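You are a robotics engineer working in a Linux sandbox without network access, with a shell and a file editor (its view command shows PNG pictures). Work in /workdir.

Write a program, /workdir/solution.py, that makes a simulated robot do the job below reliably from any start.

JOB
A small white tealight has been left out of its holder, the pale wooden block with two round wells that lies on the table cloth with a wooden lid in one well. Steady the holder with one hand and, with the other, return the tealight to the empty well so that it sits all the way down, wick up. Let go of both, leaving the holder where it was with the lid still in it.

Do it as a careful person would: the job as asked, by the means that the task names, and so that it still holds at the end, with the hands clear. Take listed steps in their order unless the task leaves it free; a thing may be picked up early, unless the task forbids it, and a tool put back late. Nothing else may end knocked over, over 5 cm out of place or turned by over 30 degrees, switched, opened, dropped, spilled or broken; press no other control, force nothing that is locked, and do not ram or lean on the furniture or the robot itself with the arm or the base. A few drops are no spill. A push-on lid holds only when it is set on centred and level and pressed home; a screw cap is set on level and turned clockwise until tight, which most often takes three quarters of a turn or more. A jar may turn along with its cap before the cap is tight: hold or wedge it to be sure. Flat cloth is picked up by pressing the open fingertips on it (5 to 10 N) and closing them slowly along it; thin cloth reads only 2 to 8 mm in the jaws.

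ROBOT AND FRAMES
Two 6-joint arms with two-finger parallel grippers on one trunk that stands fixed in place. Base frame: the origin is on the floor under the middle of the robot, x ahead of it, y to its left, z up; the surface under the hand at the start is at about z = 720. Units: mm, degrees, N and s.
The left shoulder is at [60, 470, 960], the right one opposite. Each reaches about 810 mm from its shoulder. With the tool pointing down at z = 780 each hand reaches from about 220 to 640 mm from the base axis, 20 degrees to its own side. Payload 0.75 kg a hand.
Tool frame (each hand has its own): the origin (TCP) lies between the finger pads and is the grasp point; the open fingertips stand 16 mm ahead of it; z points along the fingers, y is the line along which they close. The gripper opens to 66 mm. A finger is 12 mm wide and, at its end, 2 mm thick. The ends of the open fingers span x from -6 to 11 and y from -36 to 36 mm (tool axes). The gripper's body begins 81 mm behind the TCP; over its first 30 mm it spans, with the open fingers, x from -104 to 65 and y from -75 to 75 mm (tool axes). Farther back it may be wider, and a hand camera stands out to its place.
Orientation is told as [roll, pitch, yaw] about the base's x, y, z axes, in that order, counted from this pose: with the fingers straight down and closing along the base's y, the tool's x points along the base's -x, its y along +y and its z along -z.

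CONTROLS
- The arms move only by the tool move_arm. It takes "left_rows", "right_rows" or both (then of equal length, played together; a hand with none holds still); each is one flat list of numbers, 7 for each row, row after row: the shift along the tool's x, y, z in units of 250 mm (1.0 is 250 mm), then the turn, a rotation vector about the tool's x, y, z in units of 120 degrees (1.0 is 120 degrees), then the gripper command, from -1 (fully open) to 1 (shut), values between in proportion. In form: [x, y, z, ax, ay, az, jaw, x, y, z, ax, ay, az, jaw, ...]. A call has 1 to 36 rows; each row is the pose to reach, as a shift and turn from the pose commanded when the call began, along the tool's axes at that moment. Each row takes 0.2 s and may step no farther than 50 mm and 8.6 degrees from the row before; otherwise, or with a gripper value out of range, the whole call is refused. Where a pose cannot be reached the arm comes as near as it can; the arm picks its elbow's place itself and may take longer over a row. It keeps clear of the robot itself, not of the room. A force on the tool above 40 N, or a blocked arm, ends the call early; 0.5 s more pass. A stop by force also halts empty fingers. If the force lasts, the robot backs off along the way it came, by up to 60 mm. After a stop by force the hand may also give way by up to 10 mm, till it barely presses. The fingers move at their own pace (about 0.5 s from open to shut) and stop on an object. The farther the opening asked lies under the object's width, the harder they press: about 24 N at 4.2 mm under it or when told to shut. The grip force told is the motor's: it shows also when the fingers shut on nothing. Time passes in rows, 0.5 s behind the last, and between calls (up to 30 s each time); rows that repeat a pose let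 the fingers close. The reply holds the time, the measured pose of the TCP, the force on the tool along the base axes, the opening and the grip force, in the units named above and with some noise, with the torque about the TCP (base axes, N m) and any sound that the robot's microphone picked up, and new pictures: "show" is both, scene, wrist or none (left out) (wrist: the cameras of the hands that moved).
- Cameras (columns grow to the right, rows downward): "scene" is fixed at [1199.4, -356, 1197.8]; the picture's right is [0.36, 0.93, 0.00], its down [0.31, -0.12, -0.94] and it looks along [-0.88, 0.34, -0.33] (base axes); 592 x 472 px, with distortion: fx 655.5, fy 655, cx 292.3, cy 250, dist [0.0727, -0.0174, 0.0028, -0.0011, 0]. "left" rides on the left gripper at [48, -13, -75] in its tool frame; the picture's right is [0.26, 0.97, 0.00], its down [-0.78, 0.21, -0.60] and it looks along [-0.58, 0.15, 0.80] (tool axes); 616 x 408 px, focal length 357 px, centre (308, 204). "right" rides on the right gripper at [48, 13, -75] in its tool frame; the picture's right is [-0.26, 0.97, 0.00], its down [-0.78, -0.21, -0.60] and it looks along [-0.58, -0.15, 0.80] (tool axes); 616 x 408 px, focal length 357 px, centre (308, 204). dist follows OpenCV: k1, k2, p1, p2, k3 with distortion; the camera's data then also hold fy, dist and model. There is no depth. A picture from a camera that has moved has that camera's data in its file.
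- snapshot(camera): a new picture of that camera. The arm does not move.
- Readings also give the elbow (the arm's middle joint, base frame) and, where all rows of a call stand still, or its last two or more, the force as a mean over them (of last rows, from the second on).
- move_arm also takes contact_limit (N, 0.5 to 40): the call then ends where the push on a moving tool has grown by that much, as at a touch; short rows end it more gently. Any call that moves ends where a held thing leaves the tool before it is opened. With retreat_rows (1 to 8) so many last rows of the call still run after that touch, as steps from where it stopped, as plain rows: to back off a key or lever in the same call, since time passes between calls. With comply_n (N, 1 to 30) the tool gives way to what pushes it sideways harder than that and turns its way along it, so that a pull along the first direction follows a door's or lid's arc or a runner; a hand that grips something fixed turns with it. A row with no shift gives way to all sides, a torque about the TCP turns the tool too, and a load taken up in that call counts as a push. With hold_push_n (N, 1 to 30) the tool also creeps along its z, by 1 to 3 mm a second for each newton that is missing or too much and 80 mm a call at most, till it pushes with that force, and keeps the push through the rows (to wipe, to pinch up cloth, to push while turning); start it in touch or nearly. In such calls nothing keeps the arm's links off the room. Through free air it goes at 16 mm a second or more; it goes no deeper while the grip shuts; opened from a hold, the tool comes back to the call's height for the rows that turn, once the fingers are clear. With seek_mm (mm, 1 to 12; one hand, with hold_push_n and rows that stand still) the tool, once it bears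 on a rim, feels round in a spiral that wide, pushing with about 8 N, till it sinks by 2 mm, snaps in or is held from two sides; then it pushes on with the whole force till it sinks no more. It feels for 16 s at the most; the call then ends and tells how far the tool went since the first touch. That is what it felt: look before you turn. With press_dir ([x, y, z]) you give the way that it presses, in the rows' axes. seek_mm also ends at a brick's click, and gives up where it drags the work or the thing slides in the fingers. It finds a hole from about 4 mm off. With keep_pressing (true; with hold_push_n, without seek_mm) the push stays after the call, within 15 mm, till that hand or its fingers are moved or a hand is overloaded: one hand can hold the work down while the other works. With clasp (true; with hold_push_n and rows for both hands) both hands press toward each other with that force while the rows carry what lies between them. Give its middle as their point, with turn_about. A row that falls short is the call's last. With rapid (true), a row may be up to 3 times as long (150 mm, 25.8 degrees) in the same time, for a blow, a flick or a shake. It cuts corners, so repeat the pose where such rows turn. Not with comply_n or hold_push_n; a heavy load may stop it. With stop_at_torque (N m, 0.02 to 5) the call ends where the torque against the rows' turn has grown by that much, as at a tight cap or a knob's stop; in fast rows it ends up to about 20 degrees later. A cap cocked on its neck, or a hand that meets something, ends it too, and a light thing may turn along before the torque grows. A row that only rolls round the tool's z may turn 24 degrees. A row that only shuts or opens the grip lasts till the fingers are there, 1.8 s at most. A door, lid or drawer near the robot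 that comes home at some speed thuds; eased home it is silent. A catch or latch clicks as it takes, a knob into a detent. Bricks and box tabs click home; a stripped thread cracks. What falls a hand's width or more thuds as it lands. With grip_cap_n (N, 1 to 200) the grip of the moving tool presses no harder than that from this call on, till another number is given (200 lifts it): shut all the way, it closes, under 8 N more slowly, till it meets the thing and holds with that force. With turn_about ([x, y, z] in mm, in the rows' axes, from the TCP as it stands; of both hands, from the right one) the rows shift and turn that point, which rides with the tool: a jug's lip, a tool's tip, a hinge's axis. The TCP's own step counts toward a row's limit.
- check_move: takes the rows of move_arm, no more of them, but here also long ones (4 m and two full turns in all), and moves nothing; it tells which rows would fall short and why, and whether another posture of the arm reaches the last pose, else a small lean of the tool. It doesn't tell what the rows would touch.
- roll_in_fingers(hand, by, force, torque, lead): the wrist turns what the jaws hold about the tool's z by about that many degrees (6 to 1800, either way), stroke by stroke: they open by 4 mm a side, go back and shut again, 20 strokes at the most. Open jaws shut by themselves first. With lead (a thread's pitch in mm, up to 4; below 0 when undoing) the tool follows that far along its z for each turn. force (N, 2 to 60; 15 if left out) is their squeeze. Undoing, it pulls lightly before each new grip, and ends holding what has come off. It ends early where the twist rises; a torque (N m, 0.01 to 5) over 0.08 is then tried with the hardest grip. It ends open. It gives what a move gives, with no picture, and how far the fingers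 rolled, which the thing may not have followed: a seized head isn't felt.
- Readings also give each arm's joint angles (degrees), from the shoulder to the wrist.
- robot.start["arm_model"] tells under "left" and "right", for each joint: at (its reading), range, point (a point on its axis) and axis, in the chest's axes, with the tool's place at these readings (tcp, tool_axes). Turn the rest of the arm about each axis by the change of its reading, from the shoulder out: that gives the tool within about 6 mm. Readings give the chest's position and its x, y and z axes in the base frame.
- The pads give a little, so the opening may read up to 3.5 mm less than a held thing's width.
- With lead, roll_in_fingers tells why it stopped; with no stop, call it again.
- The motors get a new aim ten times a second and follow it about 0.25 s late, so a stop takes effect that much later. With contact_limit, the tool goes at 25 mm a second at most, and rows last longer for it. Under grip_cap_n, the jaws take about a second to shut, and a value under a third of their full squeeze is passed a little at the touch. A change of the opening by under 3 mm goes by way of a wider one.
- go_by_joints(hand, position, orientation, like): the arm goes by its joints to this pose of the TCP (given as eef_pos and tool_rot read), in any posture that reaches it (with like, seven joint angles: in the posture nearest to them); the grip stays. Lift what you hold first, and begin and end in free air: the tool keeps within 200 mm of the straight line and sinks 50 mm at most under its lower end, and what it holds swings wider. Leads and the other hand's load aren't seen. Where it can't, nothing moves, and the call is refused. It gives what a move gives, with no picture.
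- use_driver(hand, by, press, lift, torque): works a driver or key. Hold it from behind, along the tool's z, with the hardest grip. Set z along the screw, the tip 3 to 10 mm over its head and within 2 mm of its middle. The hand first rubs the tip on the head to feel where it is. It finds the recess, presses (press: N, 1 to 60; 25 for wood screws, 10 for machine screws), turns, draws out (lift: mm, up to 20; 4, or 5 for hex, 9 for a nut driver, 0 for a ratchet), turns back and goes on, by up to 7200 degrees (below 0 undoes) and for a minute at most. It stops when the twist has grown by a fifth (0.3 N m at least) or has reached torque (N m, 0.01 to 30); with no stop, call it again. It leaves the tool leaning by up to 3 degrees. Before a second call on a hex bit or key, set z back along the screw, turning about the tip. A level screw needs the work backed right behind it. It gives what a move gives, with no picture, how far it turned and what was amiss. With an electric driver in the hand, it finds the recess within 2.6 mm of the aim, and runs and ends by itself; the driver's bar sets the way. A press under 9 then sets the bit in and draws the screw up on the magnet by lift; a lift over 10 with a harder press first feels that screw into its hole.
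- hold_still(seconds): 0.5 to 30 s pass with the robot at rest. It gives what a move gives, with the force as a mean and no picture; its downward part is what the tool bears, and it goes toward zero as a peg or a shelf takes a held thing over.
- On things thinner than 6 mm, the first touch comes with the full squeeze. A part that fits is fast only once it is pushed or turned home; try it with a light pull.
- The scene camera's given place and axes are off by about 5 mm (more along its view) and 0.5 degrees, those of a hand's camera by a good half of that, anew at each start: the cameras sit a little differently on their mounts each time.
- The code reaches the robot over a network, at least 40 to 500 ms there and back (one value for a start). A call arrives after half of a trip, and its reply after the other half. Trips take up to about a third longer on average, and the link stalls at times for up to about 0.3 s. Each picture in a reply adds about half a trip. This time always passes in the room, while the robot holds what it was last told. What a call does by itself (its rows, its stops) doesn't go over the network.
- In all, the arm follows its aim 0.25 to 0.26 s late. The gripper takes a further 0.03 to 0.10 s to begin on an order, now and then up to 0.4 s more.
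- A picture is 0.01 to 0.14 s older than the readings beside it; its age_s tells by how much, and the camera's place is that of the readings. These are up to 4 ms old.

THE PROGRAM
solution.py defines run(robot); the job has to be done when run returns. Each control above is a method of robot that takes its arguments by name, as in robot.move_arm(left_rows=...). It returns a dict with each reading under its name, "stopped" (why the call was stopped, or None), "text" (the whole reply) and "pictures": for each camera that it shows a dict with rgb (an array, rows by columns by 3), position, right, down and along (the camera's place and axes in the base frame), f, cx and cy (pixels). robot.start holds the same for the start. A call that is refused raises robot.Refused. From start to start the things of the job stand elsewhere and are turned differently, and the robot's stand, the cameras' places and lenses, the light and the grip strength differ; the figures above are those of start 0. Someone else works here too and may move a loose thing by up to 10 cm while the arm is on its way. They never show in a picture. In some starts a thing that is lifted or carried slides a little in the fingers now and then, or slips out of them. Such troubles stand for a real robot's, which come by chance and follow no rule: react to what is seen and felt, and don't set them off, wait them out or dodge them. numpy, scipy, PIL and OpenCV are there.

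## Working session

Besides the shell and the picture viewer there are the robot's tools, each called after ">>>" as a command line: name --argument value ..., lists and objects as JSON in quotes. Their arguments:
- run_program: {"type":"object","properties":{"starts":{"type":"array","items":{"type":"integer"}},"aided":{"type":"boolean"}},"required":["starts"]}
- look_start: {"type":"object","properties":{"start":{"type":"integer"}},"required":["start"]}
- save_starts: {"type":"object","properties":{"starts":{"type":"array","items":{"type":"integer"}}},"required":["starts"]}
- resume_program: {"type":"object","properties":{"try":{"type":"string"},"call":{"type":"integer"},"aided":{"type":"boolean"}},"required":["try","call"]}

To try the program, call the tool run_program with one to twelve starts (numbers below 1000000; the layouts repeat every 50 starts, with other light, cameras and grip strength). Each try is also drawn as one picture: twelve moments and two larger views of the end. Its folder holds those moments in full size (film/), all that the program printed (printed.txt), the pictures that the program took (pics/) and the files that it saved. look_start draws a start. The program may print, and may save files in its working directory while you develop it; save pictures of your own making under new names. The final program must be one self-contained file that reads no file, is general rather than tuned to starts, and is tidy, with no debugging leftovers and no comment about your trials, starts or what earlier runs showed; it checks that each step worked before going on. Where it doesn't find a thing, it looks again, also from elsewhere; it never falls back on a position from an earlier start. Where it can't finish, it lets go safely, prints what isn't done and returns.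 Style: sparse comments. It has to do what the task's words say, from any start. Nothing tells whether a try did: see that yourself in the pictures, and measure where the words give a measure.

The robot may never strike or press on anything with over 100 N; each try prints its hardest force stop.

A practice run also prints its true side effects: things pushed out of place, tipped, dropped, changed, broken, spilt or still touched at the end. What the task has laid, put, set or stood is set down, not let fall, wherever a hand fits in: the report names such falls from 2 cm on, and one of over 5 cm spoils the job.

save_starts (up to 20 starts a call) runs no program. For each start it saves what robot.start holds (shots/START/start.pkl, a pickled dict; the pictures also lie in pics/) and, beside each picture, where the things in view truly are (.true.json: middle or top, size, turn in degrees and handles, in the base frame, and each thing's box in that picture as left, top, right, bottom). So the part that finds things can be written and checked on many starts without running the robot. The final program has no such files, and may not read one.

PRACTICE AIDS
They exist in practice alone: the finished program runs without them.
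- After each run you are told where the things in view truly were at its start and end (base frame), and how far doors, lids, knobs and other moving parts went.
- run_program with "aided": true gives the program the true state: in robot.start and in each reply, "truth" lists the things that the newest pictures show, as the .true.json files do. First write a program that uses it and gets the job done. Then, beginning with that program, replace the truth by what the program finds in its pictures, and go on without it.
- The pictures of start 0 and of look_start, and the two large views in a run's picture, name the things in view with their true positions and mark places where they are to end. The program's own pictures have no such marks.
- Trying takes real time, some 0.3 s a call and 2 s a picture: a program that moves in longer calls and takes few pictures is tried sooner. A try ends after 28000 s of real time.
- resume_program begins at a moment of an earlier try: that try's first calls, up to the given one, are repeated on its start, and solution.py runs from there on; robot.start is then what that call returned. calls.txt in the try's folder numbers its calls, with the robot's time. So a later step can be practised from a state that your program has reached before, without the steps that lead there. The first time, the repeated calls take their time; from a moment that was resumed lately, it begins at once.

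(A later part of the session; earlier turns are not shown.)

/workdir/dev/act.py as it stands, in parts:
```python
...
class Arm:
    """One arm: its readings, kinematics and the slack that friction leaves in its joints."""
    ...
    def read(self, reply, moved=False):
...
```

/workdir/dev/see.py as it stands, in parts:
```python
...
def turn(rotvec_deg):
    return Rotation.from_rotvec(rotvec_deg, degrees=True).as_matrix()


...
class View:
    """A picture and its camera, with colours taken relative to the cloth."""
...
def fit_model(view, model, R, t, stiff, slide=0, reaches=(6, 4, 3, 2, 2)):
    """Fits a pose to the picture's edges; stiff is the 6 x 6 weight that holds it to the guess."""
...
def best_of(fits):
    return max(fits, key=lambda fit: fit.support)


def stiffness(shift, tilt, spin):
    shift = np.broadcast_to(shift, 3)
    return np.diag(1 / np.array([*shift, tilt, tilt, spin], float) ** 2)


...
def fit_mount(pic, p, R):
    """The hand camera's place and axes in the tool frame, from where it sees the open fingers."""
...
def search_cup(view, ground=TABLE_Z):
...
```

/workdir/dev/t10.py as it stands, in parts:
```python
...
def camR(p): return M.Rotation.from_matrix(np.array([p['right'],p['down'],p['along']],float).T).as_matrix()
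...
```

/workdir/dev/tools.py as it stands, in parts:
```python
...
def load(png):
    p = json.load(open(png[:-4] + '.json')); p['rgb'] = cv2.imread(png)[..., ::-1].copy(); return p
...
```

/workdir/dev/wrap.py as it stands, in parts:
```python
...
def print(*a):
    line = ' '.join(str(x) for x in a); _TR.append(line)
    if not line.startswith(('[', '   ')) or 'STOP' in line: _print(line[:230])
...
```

View /tmp/a.png

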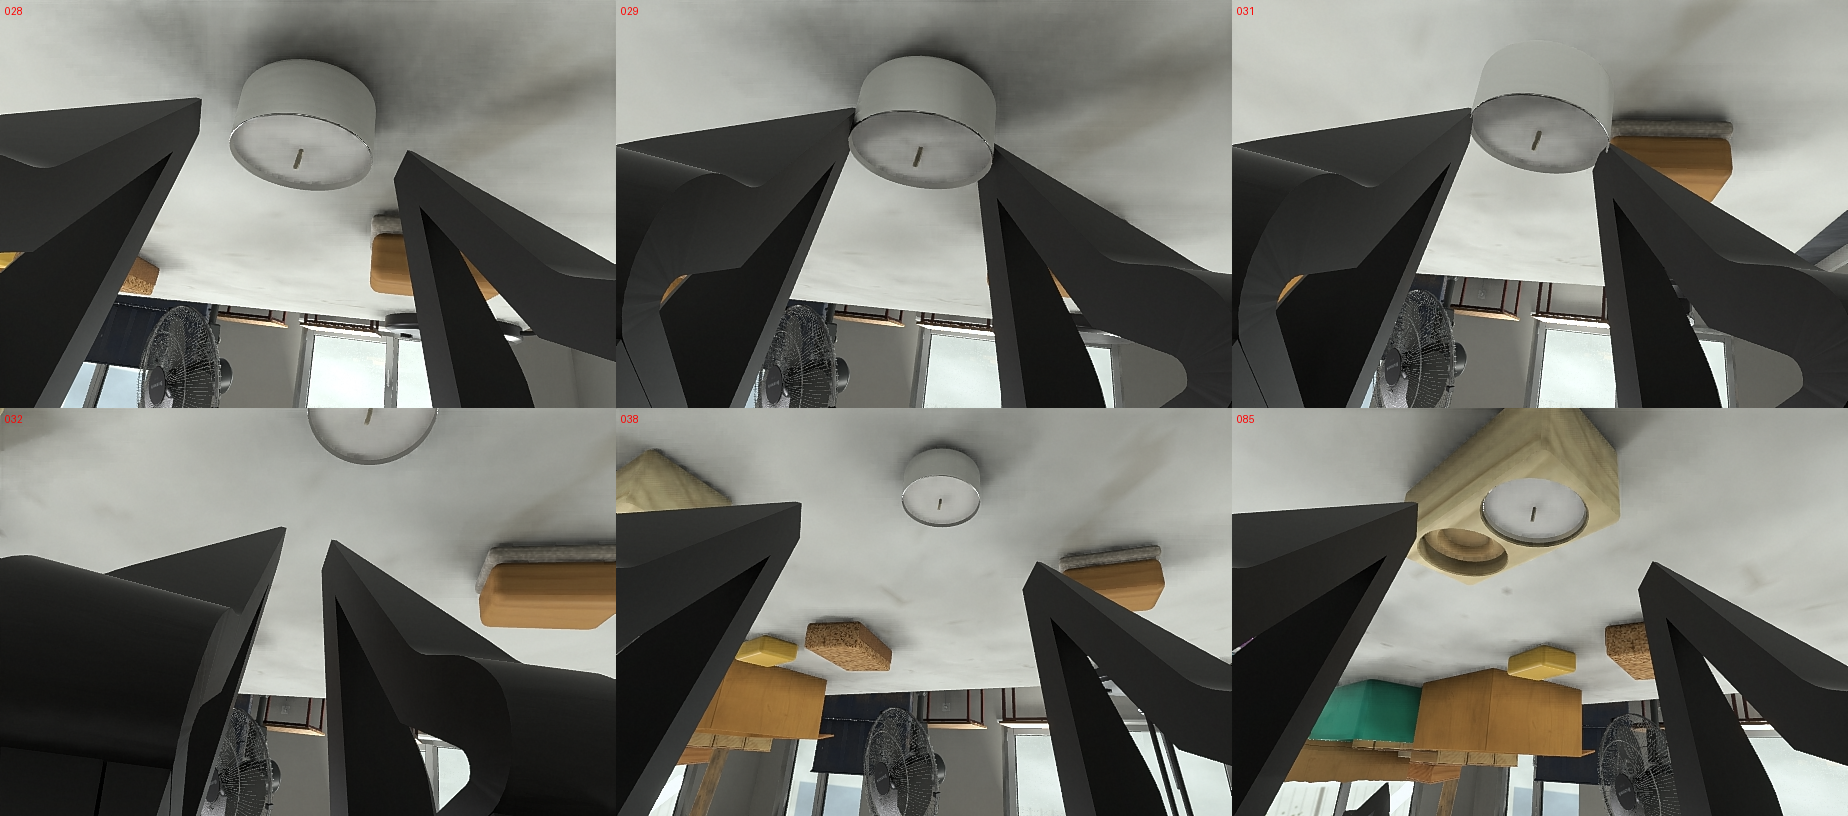

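View /tmp/b.png

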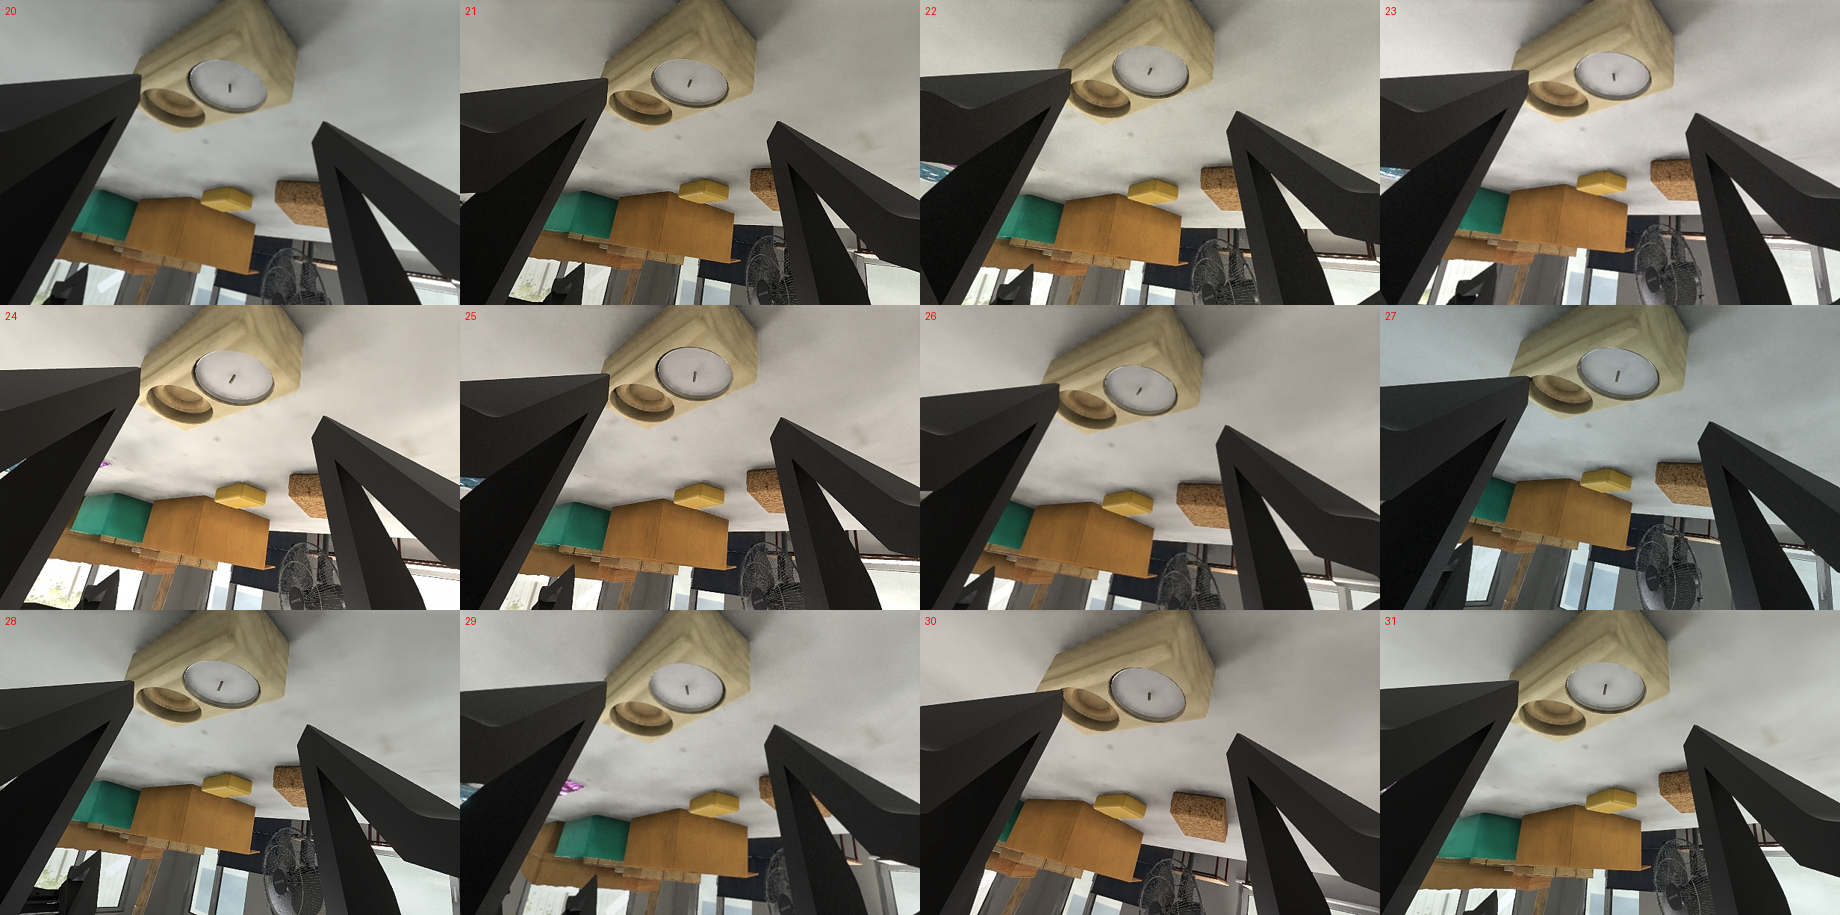

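```bash
cd /workdir && cat > dev/t15.py <<'EOF'
exec(open('dev/t10.py').read().split('for s,ns')[0])
import re
run='runs/022_start31'
st=pickle.load(open('runs/020_start66/log.pkl','rb'))[0]; A=M.Arm('left',st); q=load('runs/019_start66/pics/000_left.png')
Rc=A.R.T@camR(q); tc=A.R.T@(np.array(q['position'])-A.p)
def pose(p): R=camR(p)@Rc.T; return np.array(p['position'])-R@tc,R
p0=load(run+'/pics/000_left.png'); mt=M.fit_mount(p0,*pose(p0)); print(mt[2]); mt=mt[:2]; fit=None
for n in ('022','024','025','027','028','029','031'):
    p=load(f'{run}/pics/{n}_left.png'); V=M.View(p,mt); P,R=pose(p)
    if n=='031': fit=M.best_of(M.fit_model(V,M.cup_edges,M.turn(d*R[:,1])@fit.R,P+R@ih,M.stiffness(6,6,20),slide=36) for d in (0,-12,12))
    else: fit=M.search_cup(V) if fit is None else M.fit_model(V,M.cup_edges,fit.R,fit.t,M.stiffness(5,1,20),slide=20)
    ax=R.T@fit.R[:,2]; ih=(fit.t-P)@R; print(n,ih,f'sup {fit.support:.2f} below {(M.TIP-ih)@ax+16:.1f}')
# how low it has hung in all logged carries
for f in sorted(glob.glob('runs/0[12]*_start*/trace.txt')):
    if int(f[5:8])<12: continue
    b=[]
    for m in re.finditer(r'see_in_hand \[(.*?)\] ax \[(.*?)\]',open(f).read()):
        t=np.array(m[1].split(),float); a=np.array(m[2].split(),float)/57.3; a=np.r_[a,-np.sqrt(1-a@a)]; b.append((M.TIP-t)@a+16)
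    if b and max(b)>10.3: print(f[5:-10],np.array(b)[:22])
EOF
python3 dev/t15.py
```

```text
1.0
022 [-24.    8.9  98.4] sup 0.93 below 69.8
024 [-6.9 -2.6 62.4] sup 0.92 below 47.7
025 [ 3.3 -0.5 33.7] sup 0.82 below 28.4
027 [ 2.3  1.7 17. ] sup 0.83 below 13.6
028 [ 1.3 -0.7 10. ] sup 0.85 below 7.0
029 [ 2.4 -0.   9.8] sup 0.84 below 7.4
031 [ 5.2 -0.1 14. ] sup 0.68 below 12.4
012_start14 [ 6.4  7.2 11.6 11.6 11.5 11.8 11.9 11.9 11.6 11.5 11.6 11.3 11.6 11.2 11.4 11.1]
012_start7 [ 8.6  8.6 12.7 12.7 12.8 12.9 12.6 12.6 12.4]
014_start109 [ 7.3 12.8 12.9 12.8  7.2  7.5  7.5  7.6  7.5  7.3  7.7  7.7  7.3]
014_start111 [6.6 6.6 7.4 6.1 6.  6.  6.1 6.2 6.2 6.1 6.2 6.2 6.3 6.1 6.3 6.2 6.6 6.6 6.2 6.3 6.2 6.2]
015_start111 [ 7.  12.  15.5 15.3 15.1 15.3 15.4 14.9 15.8 15.8 15.8 15.7 15.5 15.6]
015_start113 [ 9.2  9.2  7.7  7.7  9.5  9.9  9.4  9.5 10.3  9.6  9.6 10.  10.   9.5  9.7  9.9  9.7  9.6  9.6  9.7  9.4  9.2]
017_start157 [ 8.6  8.4  7.2  7.6  7.9  8.   7.7 11.1 12.3 14.4 13.5]
018_start208 [ 6.3  6.6  8.1  8.9  6.8  7.2 10.3 10.6 10.3 10.5 10.4 10.4 10.8  9.9  9.1]
018_start210 [ 9.8 10.4  6.3  8.7  8.4  8.7  8.4  8.5  8.4  7.6]
021_start16 [ 7.1  6.6 12.  11.8 11.9 11.6 11.8 11.6 11.5 11.7]
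```

>>> run_program --starts '[32,33,34,35,36,37,38,39,40,41,42,43]'

```text
start 32: the program ran to its end; ended at 88 s after 38 calls; force stops 0; side effects: none; picture: runs/023_start32/film.png
truly, at the start (base frame, mm): wooden holder block middle [470.0, 0.0, 736.0], turned -90.0 degrees; tealight middle [560.0, 68.0, 728.0], turned 177.0 degrees; block top [470.0, 21.0, 735.0], turned -90.0 degrees; round wooden lid middle [470.0, -22.0, 740.0], turned -90.0 degrees; foil wrapping sheet middle [460.0, -400.0, 721.0], its own corners [[388.0, -305.0, 721.0], [374.0, -484.0, 720.0], [534.0, -495.0, 720.0], [545.0, -317.0, 721.0]], 100% lying open; beeswax block middle [700.0, -180.0, 732.0], turned -78.0 degrees; sanding block middle [720.0, -50.0, 735.0], turned -15.0 degrees; felt waxing block middle [650.0, 230.0, 735.0], turned -98.0 degrees
truly, at the end (base frame, mm): wooden holder block middle [470.0, 0.0, 736.0], turned -90.0 degrees; tealight middle [470.0, 21.0, 743.0], turned 167.0 degrees; block top [470.0, 21.0, 735.0], turned -90.0 degrees; round wooden lid middle [470.0, -22.0, 740.0], turned -90.0 degrees; foil wrapping sheet middle [460.0, -400.0, 721.0], its own corners [[388.0, -305.0, 721.0], [374.0, -484.0, 720.0], [534.0, -495.0, 720.0], [545.0, -317.0, 721.0]], 100% lying open; beeswax block middle [700.0, -180.0, 732.0], turned -78.0 degrees; sanding block middle [720.0, -50.0, 735.0], turned -15.0 degrees
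The tealight sits in its well.

start 33: the program ran to its end; ended at 84 s after 37 calls; force stops 0; side effects: none; picture: runs/023_start33/film.png
truly, at the start (base frame, mm): wooden holder block middle [420.0, 0.0, 736.0], turned -90.0 degrees; tealight middle [407.0, 174.0, 728.0], turned -146.0 degrees; block top [420.0, 21.0, 735.0], turned -90.0 degrees; felt waxing block middle [600.0, 230.0, 735.0], turned -98.0 degrees; round wooden lid middle [420.0, -22.0, 740.0], turned -90.0 degrees; beeswax block middle [650.0, -180.0, 732.0], turned -78.0 degrees; sanding block middle [670.0, -50.0, 735.0], turned -15.0 degrees; foil wrapping sheet middle [410.0, -400.0, 721.0], its own corners [[338.0, -305.0, 721.0], [324.0, -484.0, 720.0], [484.0, -495.0, 720.0], [495.0, -317.0, 721.0]], 100% lying open
truly, at the end (base frame, mm): wooden holder block middle [421.0, 1.0, 736.0], turned -90.0 degrees; tealight middle [420.0, 22.0, 743.0], turned -157.0 degrees; block top [421.0, 22.0, 735.0], turned -90.0 degrees; felt waxing block middle [600.0, 230.0, 735.0], turned -98.0 degrees; round wooden lid middle [421.0, -20.0, 740.0], turned -89.0 degrees; beeswax block middle [650.0, -180.0, 732.0], turned -78.0 degrees; sanding block middle [670.0, -50.0, 735.0], turned -15.0 degrees; foil wrapping sheet middle [410.0, -400.0, 721.0], its own corners [[338.0, -305.0, 721.0], [324.0, -484.0, 720.0], [484.0, -495.0, 720.0], [495.0, -317.0, 721.0]], 100% lying open
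The tealight sits in its well.

start 34: the program ran to its end; ended at 102 s after 43 calls; force stops 0; side effects: none; picture: runs/023_start34/film.png
truly, at the start (base frame, mm): wooden holder block middle [420.0, -50.0, 736.0], turned -90.0 degrees; tealight middle [500.0, 119.0, 728.0], turned -118.0 degrees; block top [420.0, -29.0, 735.0], turned -90.0 degrees; round wooden lid middle [420.0, -72.0, 740.0], turned -90.0 degrees; sanding block middle [670.0, -100.0, 735.0], turned -15.0 degrees; beeswax block middle [650.0, -230.0, 732.0], turned -78.0 degrees; foil wrapping sheet middle [410.0, -450.0, 721.0], its own corners [[338.0, -355.0, 721.0], [324.0, -534.0, 720.0], [484.0, -545.0, 720.0], [495.0, -367.0, 721.0]], 100% lying open; felt waxing block middle [600.0, 180.0, 735.0], turned -98.0 degrees
truly, at the end (base frame, mm): wooden holder block middle [421.0, -49.0, 736.0], turned -89.0 degrees; tealight middle [420.0, -28.0, 743.0], turned -135.0 degrees; block top [420.0, -28.0, 735.0], turned -89.0 degrees; round wooden lid middle [421.0, -71.0, 740.0], turned -89.0 degrees; sanding block middle [670.0, -100.0, 735.0], turned -15.0 degrees; beeswax block middle [650.0, -230.0, 732.0], turned -78.0 degrees; foil wrapping sheet middle [410.0, -450.0, 721.0], its own corners [[338.0, -355.0, 721.0], [324.0, -534.0, 720.0], [484.0, -545.0, 720.0], [495.0, -367.0, 721.0]], 100% lying open
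Looking again: the tealight is no longer where it was
The tealight sits in its well.

start 35: the program ran to its end; ended at 149 s after 61 calls; force stops 0; side effects: none; picture: runs/023_start35/film.png
truly, at the start (base frame, mm): wooden holder block middle [470.0, -50.0, 736.0], turned -90.0 degrees; tealight middle [532.0, -21.0, 728.0], turned 25.0 degrees; block top [470.0, -29.0, 735.0], turned -90.0 degrees; round wooden lid middle [470.0, -72.0, 740.0], turned -90.0 degrees; felt waxing block middle [650.0, 180.0, 735.0], turned -98.0 degrees
truly, at the end (base frame, mm): wooden holder block middle [467.0, -49.0, 736.0], turned -91.0 degrees; tealight middle [466.0, -28.0, 743.0], turned 70.0 degrees; block top [467.0, -28.0, 735.0], turned -91.0 degrees; round wooden lid middle [467.0, -71.0, 740.0], turned -91.0 degrees; felt waxing block middle [650.0, 180.0, 735.0], turned -98.0 degrees
The tealight sits in its well.

start 36: the program ran to its end; ended at 86 s after 32 calls; force stops 0; side effects: none; picture: runs/023_start36/film.png
truly, at the start (base frame, mm): wooden holder block middle [420.0, -50.0, 736.0], turned -90.0 degrees; tealight middle [306.0, 75.0, 728.0], turned 63.0 degrees; block top [420.0, -29.0, 735.0], turned -90.0 degrees; round wooden lid middle [420.0, -72.0, 740.0], turned -90.0 degrees; felt waxing block middle [600.0, 180.0, 735.0], turned -98.0 degrees; sanding block middle [670.0, -100.0, 735.0], turned -15.0 degrees
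truly, at the end (base frame, mm): wooden holder block middle [421.0, -50.0, 736.0], turned -89.0 degrees; tealight middle [420.0, -29.0, 743.0], turned 71.0 degrees; block top [421.0, -29.0, 735.0], turned -89.0 degrees; round wooden lid middle [421.0, -71.0, 740.0], turned -89.0 degrees; sanding block middle [670.0, -100.0, 735.0], turned -15.0 degrees
The tealight sits in its well.

start 37: the program ran to its end; ended at 680 s after 240 calls; force stops 0; side effects: none; picture: runs/023_start37/film.png
truly, at the start (base frame, mm): wooden holder block middle [226.0, -297.0, 736.0], turned -135.0 degrees; tealight middle [279.0, -115.0, 728.0], turned 14.0 degrees; block top [241.0, -282.0, 735.0], turned -135.0 degrees; sanding block middle [368.0, -509.0, 735.0], turned -60.0 degrees; beeswax block middle [262.0, -587.0, 732.0], turned -123.0 degrees; round wooden lid middle [211.0, -312.0, 740.0], turned -135.0 degrees; felt waxing block middle [516.0, -262.0, 735.0], turned -143.0 degrees; small carton middle [222.0, -826.0, 775.0], turned -132.0 degrees
truly, at the end (base frame, mm): wooden holder block middle [226.0, -297.0, 736.0], turned -135.0 degrees; tealight middle [279.0, -115.0, 728.0], turned 14.0 degrees; block top [241.0, -282.0, 735.0], turned -135.0 degrees; sanding block middle [368.0, -509.0, 735.0], turned -60.0 degrees; beeswax block middle [262.0, -587.0, 732.0], turned -123.0 degrees; round wooden lid middle [211.0, -312.0, 740.0], turned -135.0 degrees; felt waxing block middle [516.0, -262.0, 735.0], turned -143.0 degrees; small carton middle [222.0, -826.0, 775.0], turned -132.0 degrees
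Looking again: the right hand does not get where it is sent
Looking again: the right hand does not get where it is sent
Looking again: the right hand does not get where it is sent
Looking again: the right hand does not get where it is sent
Looking again: the right hand does not get where it is sent
Looking again: the right hand does not get where it is sent
Looking again: the right hand does not get where it is sent
Looking again: the right hand does not get where it is sent
Looking again: the right hand does not get where it is sent
Looking again: the right hand does not get where it is sent
Looking again: the right hand does not get where it is sent
Looking again: the right hand does not get where it is sent
Looking again: the right hand does not get where it is sent
Looking again: the right hand does not get where it is sent
Looking again: the right hand does not get where it is sent
Looking again: the right hand does not get where it is sent
Not done: the tealight is not seated (the right hand does not get where it is sent).

start 38: the program ran to its end; ended at 84 s after 36 calls; force stops 0; side effects: none; picture: runs/023_start38/film.png
truly, at the start (base frame, mm): wooden holder block middle [370.0, -50.0, 736.0], turned -90.0 degrees; tealight middle [326.0, 92.0, 728.0], turned -141.0 degrees; block top [370.0, -29.0, 735.0], turned -90.0 degrees; round wooden lid middle [370.0, -72.0, 740.0], turned -90.0 degrees; felt waxing block middle [550.0, 180.0, 735.0], turned -98.0 degrees; beeswax block middle [600.0, -230.0, 732.0], turned -78.0 degrees; sanding block middle [620.0, -100.0, 735.0], turned -15.0 degrees; foil wrapping sheet middle [360.0, -450.0, 721.0], its own corners [[288.0, -355.0, 721.0], [274.0, -534.0, 720.0], [434.0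, -545.0, 720.0], [445.0, -367.0, 721.0]], 100% lying open
truly, at the end (base frame, mm): wooden holder block middle [369.0, -49.0, 736.0], turned -91.0 degrees; tealight middle [370.0, -27.0, 743.0], turned -145.0 degrees; block top [369.0, -27.0, 735.0], turned -91.0 degrees; round wooden lid middle [369.0, -70.0, 740.0], turned -90.0 degrees; beeswax block middle [600.0, -230.0, 732.0], turned -78.0 degrees; sanding block middle [620.0, -100.0, 735.0], turned -15.0 degrees; foil wrapping sheet middle [360.0, -450.0, 721.0], its own corners [[288.0, -355.0, 721.0], [274.0, -534.0, 720.0], [434.0, -545.0, 720.0], [445.0, -367.0, 721.0]], 100% lying open; small carton middle [741.0, -427.0, 775.0], turned -87.0 degrees
The tealight sits in its well.

start 39: the program ran to its end; ended at 95 s after 37 calls; force stops 0; side effects: none; picture: runs/023_start39/film.png
truly, at the start (base frame, mm): wooden holder block middle [370.0, -50.0, 736.0], turned -90.0 degrees; tealight middle [314.0, 42.0, 728.0], turned -176.0 degrees; block top [370.0, -29.0, 735.0], turned -90.0 degrees; round wooden lid middle [370.0, -72.0, 740.0], turned -90.0 degrees; felt waxing block middle [550.0, 180.0, 735.0], turned -98.0 degrees; beeswax block middle [600.0, -230.0, 732.0], turned -78.0 degrees; sanding block middle [620.0, -100.0, 735.0], turned -15.0 degrees; foil wrapping sheet middle [360.0, -450.0, 721.0], its own corners [[288.0, -355.0, 721.0], [274.0, -534.0, 720.0], [434.0, -545.0, 720.0], [445.0, -367.0, 721.0]], 100% lying open
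truly, at the end (base frame, mm): wooden holder block middle [370.0, -50.0, 736.0], turned -89.0 degrees; tealight middle [370.0, -28.0, 743.0], turned -177.0 degrees; block top [370.0, -28.0, 735.0], turned -89.0 degrees; round wooden lid middle [370.0, -71.0, 740.0], turned -90.0 degrees; beeswax block middle [600.0, -230.0, 732.0], turned -78.0 degrees; sanding block middle [620.0, -100.0, 735.0], turned -15.0 degrees; foil wrapping sheet middle [360.0, -450.0, 721.0], its own corners [[288.0, -355.0, 721.0], [274.0, -534.0, 720.0], [434.0, -545.0, 720.0], [445.0, -367.0, 721.0]], 100% lying open
The tealight sits in its well.

start 40: the program ran to its end; ended at 101 s after 36 calls; force stops 0; side effects: none; picture: runs/023_start40/film.png
truly, at the start (base frame, mm): wooden holder block middle [420.0, -50.0, 736.0], turned -90.0 degrees; tealight middle [464.0, 128.0, 728.0], turned -91.0 degrees; block top [420.0, -29.0, 735.0], turned -90.0 degrees; felt waxing block middle [600.0, 180.0, 735.0], turned -98.0 degrees; round wooden lid middle [420.0, -72.0, 740.0], turned -90.0 degrees; sanding block middle [670.0, -100.0, 735.0], turned -15.0 degrees; foil wrapping sheet middle [410.0, -450.0, 721.0], its own corners [[338.0, -355.0, 721.0], [324.0, -534.0, 720.0], [484.0, -545.0, 720.0], [495.0, -367.0, 721.0]], 100% lying open; beeswax block middle [650.0, -230.0, 732.0], turned -78.0 degrees
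truly, at the end (base frame, mm): wooden holder block middle [418.0, -50.0, 736.0], turned -90.0 degrees; tealight middle [418.0, -29.0, 743.0], turned -98.0 degrees; block top [418.0, -29.0, 735.0], turned -90.0 degrees; felt waxing block middle [600.0, 180.0, 735.0], turned -98.0 degrees; round wooden lid middle [419.0, -72.0, 740.0], turned -89.0 degrees; sanding block middle [670.0, -100.0, 735.0], turned -15.0 degrees; foil wrapping sheet middle [410.0, -450.0, 721.0], its own corners [[338.0, -355.0, 721.0], [324.0, -534.0, 720.0], [484.0, -545.0, 720.0], [495.0, -367.0, 721.0]], 100% lying open; beeswax block middle [650.0, -230.0, 732.0], turned -78.0 degrees
The tealight sits in its well.

start 41: the program ran to its end; ended at 113 s after 43 calls; force stops 0; side effects: none; picture: runs/023_start41/film.png
truly, at the start (base frame, mm): wooden holder block middle [420.0, 0.0, 736.0], turned -90.0 degrees; tealight middle [471.0, 88.0, 728.0], turned 9.0 degrees; block top [420.0, 21.0, 735.0], turned -90.0 degrees; felt waxing block middle [600.0, 230.0, 735.0], turned -98.0 degrees; round wooden lid middle [420.0, -22.0, 740.0], turned -90.0 degrees; sanding block middle [670.0, -50.0, 735.0], turned -15.0 degrees
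truly, at the end (base frame, mm): wooden holder block middle [421.0, 0.0, 736.0], turned -90.0 degrees; tealight middle [421.0, 21.0, 743.0], turned -21.0 degrees; block top [421.0, 21.0, 735.0], turned -90.0 degrees; felt waxing block middle [600.0, 230.0, 735.0], turned -98.0 degrees; round wooden lid middle [421.0, -22.0, 740.0], turned -90.0 degrees; sanding block middle [670.0, -50.0, 735.0], turned -15.0 degrees
Looking again: the tealight is no longer where it was
The tealight sits in its well.

start 42: the program ran to its end; ended at 108 s after 42 calls; force stops 0; side effects: none; picture: runs/023_start42/film.png
truly, at the start (base frame, mm): wooden holder block middle [370.0, -50.0, 736.0], turned -90.0 degrees; tealight middle [450.0, 10.0, 728.0], turned 57.0 degrees; block top [370.0, -29.0, 735.0], turned -90.0 degrees; round wooden lid middle [370.0, -72.0, 740.0], turned -90.0 degrees; felt waxing block middle [550.0, 180.0, 735.0], turned -98.0 degrees; sanding block middle [620.0, -100.0, 735.0], turned -15.0 degrees; beeswax block middle [600.0, -230.0, 732.0], turned -78.0 degrees
truly, at the end (base frame, mm): wooden holder block middle [370.0, -50.0, 736.0], turned -89.0 degrees; tealight middle [370.0, -28.0, 743.0], turned 43.0 degrees; block top [369.0, -29.0, 735.0], turned -89.0 degrees; round wooden lid middle [371.0, -71.0, 740.0], turned -89.0 degrees; felt waxing block middle [550.0, 180.0, 735.0], turned -98.0 degrees; sanding block middle [620.0, -100.0, 735.0], turned -15.0 degrees; beeswax block middle [600.0, -230.0, 732.0], turned -78.0 degrees
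Looking again: the tealight is no longer where it was
The tealight sits in its well.

start 43: the program ran to its end; ended at 82 s after 37 calls; force stops 0; side effects: none; picture: runs/023_start43/film.png
truly, at the start (base frame, mm): wooden holder block middle [470.0, -50.0, 736.0], turned -90.0 degrees; tealight middle [501.0, 80.0, 728.0], turned 176.0 degrees; block top [470.0, -29.0, 735.0], turned -90.0 degrees; round wooden lid middle [470.0, -72.0, 740.0], turned -90.0 degrees; felt waxing block middle [650.0, 180.0, 735.0], turned -98.0 degrees; foil wrapping sheet middle [460.0, -450.0, 721.0], its own corners [[388.0, -355.0, 721.0], [374.0, -534.0, 720.0], [534.0, -545.0, 720.0], [545.0, -367.0, 721.0]], 100% lying open; beeswax block middle [700.0, -230.0, 732.0], turned -78.0 degrees; sanding block middle [720.0, -100.0, 735.0], turned -15.0 degrees
truly, at the end (base frame, mm): wooden holder block middle [470.0, -49.0, 736.0], turned -89.0 degrees; tealight middle [471.0, -28.0, 743.0], turned 165.0 degrees; block top [470.0, -28.0, 735.0], turned -89.0 degrees; round wooden lid middle [471.0, -71.0, 740.0], turned -89.0 degrees; felt waxing block middle [650.0, 180.0, 735.0], turned -98.0 degrees; foil wrapping sheet middle [460.0, -450.0, 721.0], its own corners [[388.0, -355.0, 721.0], [374.0, -534.0, 720.0], [534.0, -545.0, 720.0], [545.0, -367.0, 721.0]], 100% lying open; beeswax block middle [700.0, -230.0, 732.0], turned -78.0 degrees; sanding block middle [720.0, -100.0, 735.0], turned -15.0 degrees
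The tealight sits in its well.
```

View /workdir/runs/023_start37/film.png

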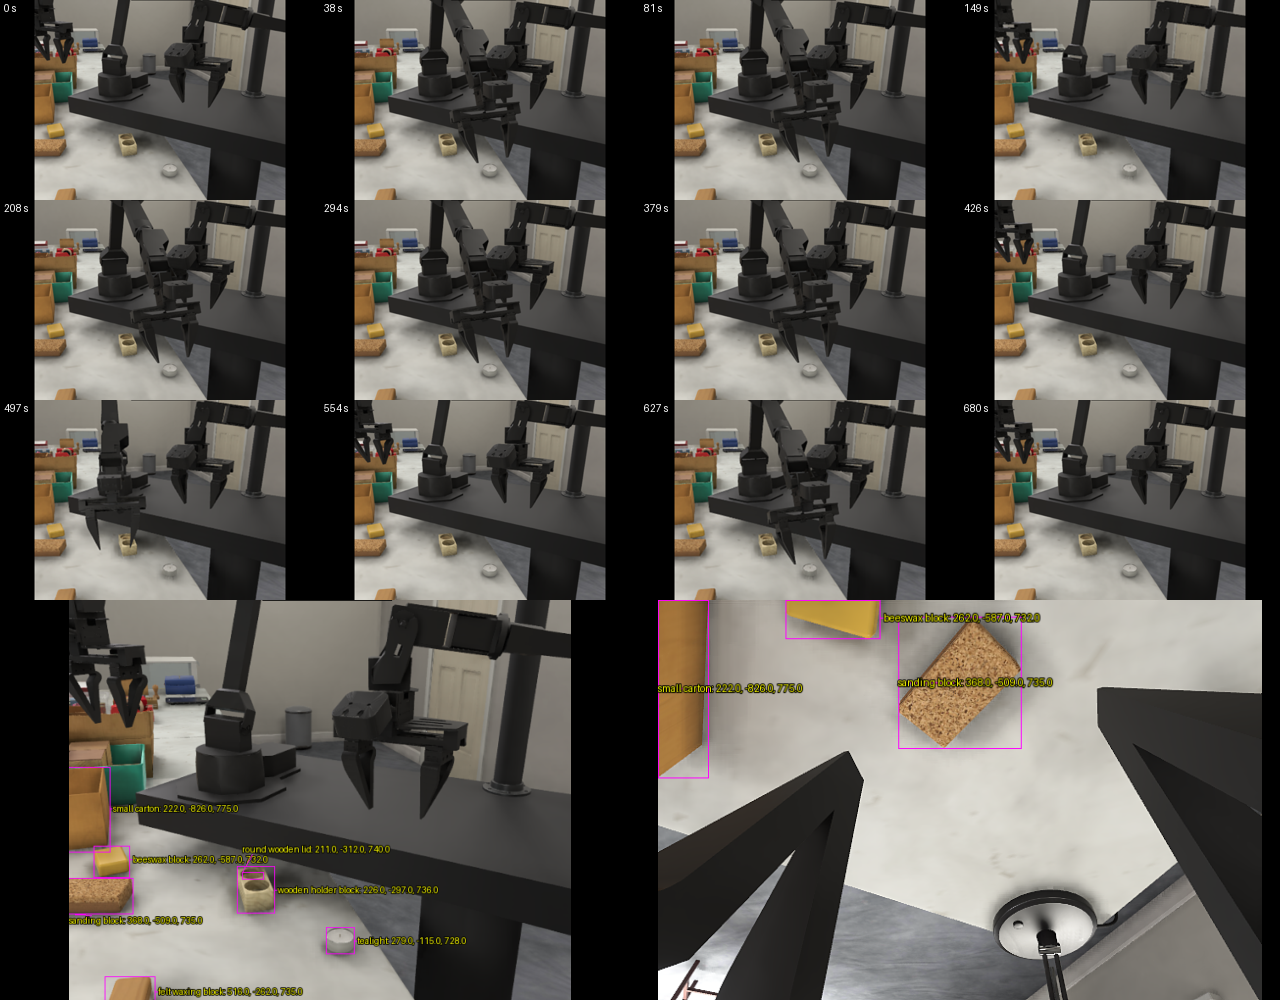

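>>> save_starts --starts '[37,87,137,187]'

```text
shots/37: start.pkl, pics/000_scene.true.json, pics/000_right.true.json, pics/000_left.true.json
shots/87: start.pkl, pics/000_scene.true.json, pics/000_right.true.json, pics/000_left.true.json
shots/137: start.pkl, pics/000_scene.true.json, pics/000_right.true.json, pics/000_left.true.json
shots/187: start.pkl, pics/000_scene.true.json, pics/000_right.true.json, pics/000_left.true.json
```

>>> look_start --start 37

```text
time_s: 0.0
left_eef_pos: [285.0, -49.4, 952.1]
left_tool_rot: [0.8, 0.4, -0.1]
left_contact_force: [0.0, -0.2, -0.2]
left_ft_torque: [-0.07, -0.03, 0.01]
left_gripper_width: 66.1
left_grip_force: 0.1
left_joint angles: [66.6, 53.0, 0.0, 25.8, 0.1, 102.2, 66.4]
left_elbow: [169.1, 217.2, 1093.0]
right_eef_pos: [311.4, -486.8, 1013.5]
right_tool_rot: [0.1, 0.4, -0.1]
right_contact_force: [-0.2, 0.6, -0.3]
right_ft_torque: [-0.02, 0.0, 0.0]
right_gripper_width: 66.1
right_grip_force: 0.0
right_joint angles: [-3.8, -19.2, 0.0, 118.7, 0.1, 80.9, -3.8]
right_elbow: [17.0, -467.0, 1263.0]
chest position: [0.1, 0.1, 960.0]
chest axes: [[1.0, 0.0, 0.0], [0.0, 1.0, 0.0], [0.0, 0.0, 1.0]]
pictures: runs/025_start37/pics/000_scene.png, runs/025_start37/pics/000_right.png, runs/025_start37/pics/000_left.png
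```

>>> run_program --starts '[44,45,46,47,48,49]'

```text
start 44: the program ran to its end; ended at 86 s after 39 calls; force stops 0; side effects: none; picture: runs/026_start44/film.png
truly, at the start (base frame, mm): wooden holder block middle [420.0, -50.0, 736.0], turned -90.0 degrees; tealight middle [540.0, 20.0, 728.0], turned 86.0 degrees; block top [420.0, -29.0, 735.0], turned -90.0 degrees; round wooden lid middle [420.0, -72.0, 740.0], turned -90.0 degrees; felt waxing block middle [600.0, 180.0, 735.0], turned -98.0 degrees; foil wrapping sheet middle [410.0, -450.0, 721.0], its own corners [[338.0, -355.0, 721.0], [324.0, -534.0, 720.0], [484.0, -545.0, 720.0], [495.0, -367.0, 721.0]], 100% lying open; beeswax block middle [650.0, -230.0, 732.0], turned -78.0 degrees; sanding block middle [670.0, -100.0, 735.0], turned -15.0 degrees
truly, at the end (base frame, mm): wooden holder block middle [421.0, -50.0, 736.0], turned -89.0 degrees; tealight middle [421.0, -29.0, 743.0], turned 79.0 degrees; block top [421.0, -28.0, 735.0], turned -89.0 degrees; round wooden lid middle [421.0, -71.0, 740.0], turned -89.0 degrees; felt waxing block middle [600.0, 180.0, 735.0], turned -98.0 degrees; foil wrapping sheet middle [410.0, -450.0, 721.0], its own corners [[338.0, -355.0, 721.0], [324.0, -534.0, 720.0], [484.0, -545.0, 720.0], [495.0, -367.0, 721.0]], 100% lying open; beeswax block middle [650.0, -230.0, 732.0], turned -78.0 degrees; sanding block middle [670.0, -100.0, 735.0], turned -15.0 degrees
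The tealight sits in its well.

start 45: the program ran to its end; ended at 90 s after 37 calls; force stops 0; side effects: none; picture: runs/026_start45/film.png
truly, at the start (base frame, mm): wooden holder block middle [370.0, -50.0, 736.0], turned -90.0 degrees; tealight middle [289.0, 125.0, 728.0], turned 169.0 degrees; block top [370.0, -29.0, 735.0], turned -90.0 degrees; round wooden lid middle [370.0, -72.0, 740.0], turned -90.0 degrees; felt waxing block middle [550.0, 180.0, 735.0], turned -98.0 degrees; sanding block middle [620.0, -100.0, 735.0], turned -15.0 degrees; beeswax block middle [600.0, -230.0, 732.0], turned -78.0 degrees; foil wrapping sheet middle [360.0, -450.0, 721.0], its own corners [[288.0, -355.0, 721.0], [274.0, -534.0, 720.0], [434.0, -545.0, 720.0], [445.0, -367.0, 721.0]], 100% lying open
truly, at the end (base frame, mm): wooden holder block middle [370.0, -49.0, 736.0], turned -91.0 degrees; tealight middle [371.0, -27.0, 743.0], turned 168.0 degrees; block top [371.0, -28.0, 735.0], turned -91.0 degrees; round wooden lid middle [371.0, -71.0, 740.0], turned -90.0 degrees; felt waxing block middle [550.0, 180.0, 735.0], turned -98.0 degrees; sanding block middle [620.0, -100.0, 735.0], turned -15.0 degrees; beeswax block middle [600.0, -230.0, 732.0], turned -78.0 degrees; foil wrapping sheet middle [360.0, -450.0, 721.0], its own corners [[288.0, -355.0, 721.0], [274.0, -534.0, 720.0], [434.0, -545.0, 720.0], [445.0, -367.0, 721.0]], 100% lying open
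The tealight sits in its well.

start 46: the program ran to its end; ended at 87 s after 37 calls; force stops 0; side effects: none; picture: runs/026_start46/film.png
truly, at the start (base frame, mm): wooden holder block middle [470.0, -50.0, 736.0], turned -90.0 degrees; tealight middle [544.0, 158.0, 728.0], turned -87.0 degrees; block top [470.0, -29.0, 735.0], turned -90.0 degrees; round wooden lid middle [470.0, -72.0, 740.0], turned -90.0 degrees; felt waxing block middle [650.0, 180.0, 735.0], turned -98.0 degrees
truly, at the end (base frame, mm): wooden holder block middle [469.0, -49.0, 736.0], turned -91.0 degrees; tealight middle [469.0, -28.0, 743.0], turned -103.0 degrees; block top [469.0, -28.0, 735.0], turned -91.0 degrees; round wooden lid middle [468.0, -71.0, 740.0], turned -90.0 degrees; felt waxing block middle [650.0, 180.0, 735.0], turned -98.0 degrees
The tealight sits in its well.

start 47: the program ran to its end; ended at 98 s after 42 calls; force stops 0; side effects: none; picture: runs/026_start47/film.png
truly, at the start (base frame, mm): wooden holder block middle [370.0, -50.0, 736.0], turned -90.0 degrees; tealight middle [296.0, -11.0, 728.0], turned -63.0 degrees; block top [370.0, -29.0, 735.0], turned -90.0 degrees; round wooden lid middle [370.0, -72.0, 740.0], turned -90.0 degrees; felt waxing block middle [550.0, 180.0, 735.0], turned -98.0 degrees; beeswax block middle [600.0, -230.0, 732.0], turned -78.0 degrees; foil wrapping sheet middle [360.0, -450.0, 721.0], its own corners [[288.0, -355.0, 721.0], [274.0, -534.0, 720.0], [434.0, -545.0, 720.0], [445.0, -367.0, 721.0]], 100% lying open; sanding block middle [620.0, -100.0, 735.0], turned -15.0 degrees
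truly, at the end (base frame, mm): wooden holder block middle [372.0, -50.0, 736.0], turned -90.0 degrees; tealight middle [371.0, -28.0, 743.0], turned -57.0 degrees; block top [372.0, -29.0, 735.0], turned -90.0 degrees; round wooden lid middle [371.0, -71.0, 740.0], turned -90.0 degrees; beeswax block middle [600.0, -230.0, 732.0], turned -78.0 degrees; foil wrapping sheet middle [360.0, -450.0, 721.0], its own corners [[288.0, -355.0, 721.0], [274.0, -534.0, 720.0], [434.0, -545.0, 720.0], [445.0, -367.0, 721.0]], 100% lying open; sanding block middle [620.0, -100.0, 735.0], turned -15.0 degrees
The tealight sits in its well.

start 48: the program ran to its end; ended at 106 s after 37 calls; force stops 0; side effects: none; picture: runs/026_start48/film.png
truly, at the start (base frame, mm): wooden holder block middle [470.0, 0.0, 736.0], turned -90.0 degrees; tealight middle [500.0, 198.0, 728.0], turned -7.0 degrees; block top [470.0, 21.0, 735.0], turned -90.0 degrees; felt waxing block middle [650.0, 230.0, 735.0], turned -98.0 degrees; round wooden lid middle [470.0, -22.0, 740.0], turned -90.0 degrees; foil wrapping sheet middle [460.0, -400.0, 721.0], its own corners [[388.0, -305.0, 721.0], [374.0, -484.0, 720.0], [534.0, -495.0, 720.0], [545.0, -317.0, 721.0]], 100% lying open
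truly, at the end (base frame, mm): wooden holder block middle [471.0, 0.0, 736.0], turned -89.0 degrees; tealight middle [471.0, 22.0, 743.0], turned -22.0 degrees; block top [471.0, 22.0, 735.0], turned -89.0 degrees; felt waxing block middle [650.0, 230.0, 735.0], turned -98.0 degrees; round wooden lid middle [471.0, -21.0, 740.0], turned -90.0 degrees; foil wrapping sheet middle [460.0, -400.0, 721.0], its own corners [[388.0, -305.0, 721.0], [374.0, -484.0, 720.0], [534.0, -495.0, 720.0], [545.0, -317.0, 721.0]], 100% lying open
The tealight sits in its well.

start 49: the program ran to its end; ended at 85 s after 34 calls; force stops 0; side effects: none; picture: runs/026_start49/film.png
truly, at the start (base frame, mm): wooden holder block middle [470.0, -50.0, 736.0], turned -90.0 degrees; tealight middle [438.0, 160.0, 728.0], turned -146.0 degrees; block top [470.0, -29.0, 735.0], turned -90.0 degrees; round wooden lid middle [470.0, -72.0, 740.0], turned -90.0 degrees; felt waxing block middle [650.0, 180.0, 735.0], turned -98.0 degrees
truly, at the end (base frame, mm): wooden holder block middle [470.0, -49.0, 736.0], turned -90.0 degrees; tealight middle [470.0, -27.0, 743.0], turned -160.0 degrees; block top [470.0, -27.0, 735.0], turned -90.0 degrees; round wooden lid middle [471.0, -70.0, 740.0], turned -90.0 degrees; felt waxing block middle [650.0, 180.0, 735.0], turned -98.0 degrees
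The tealight sits in its well.
```

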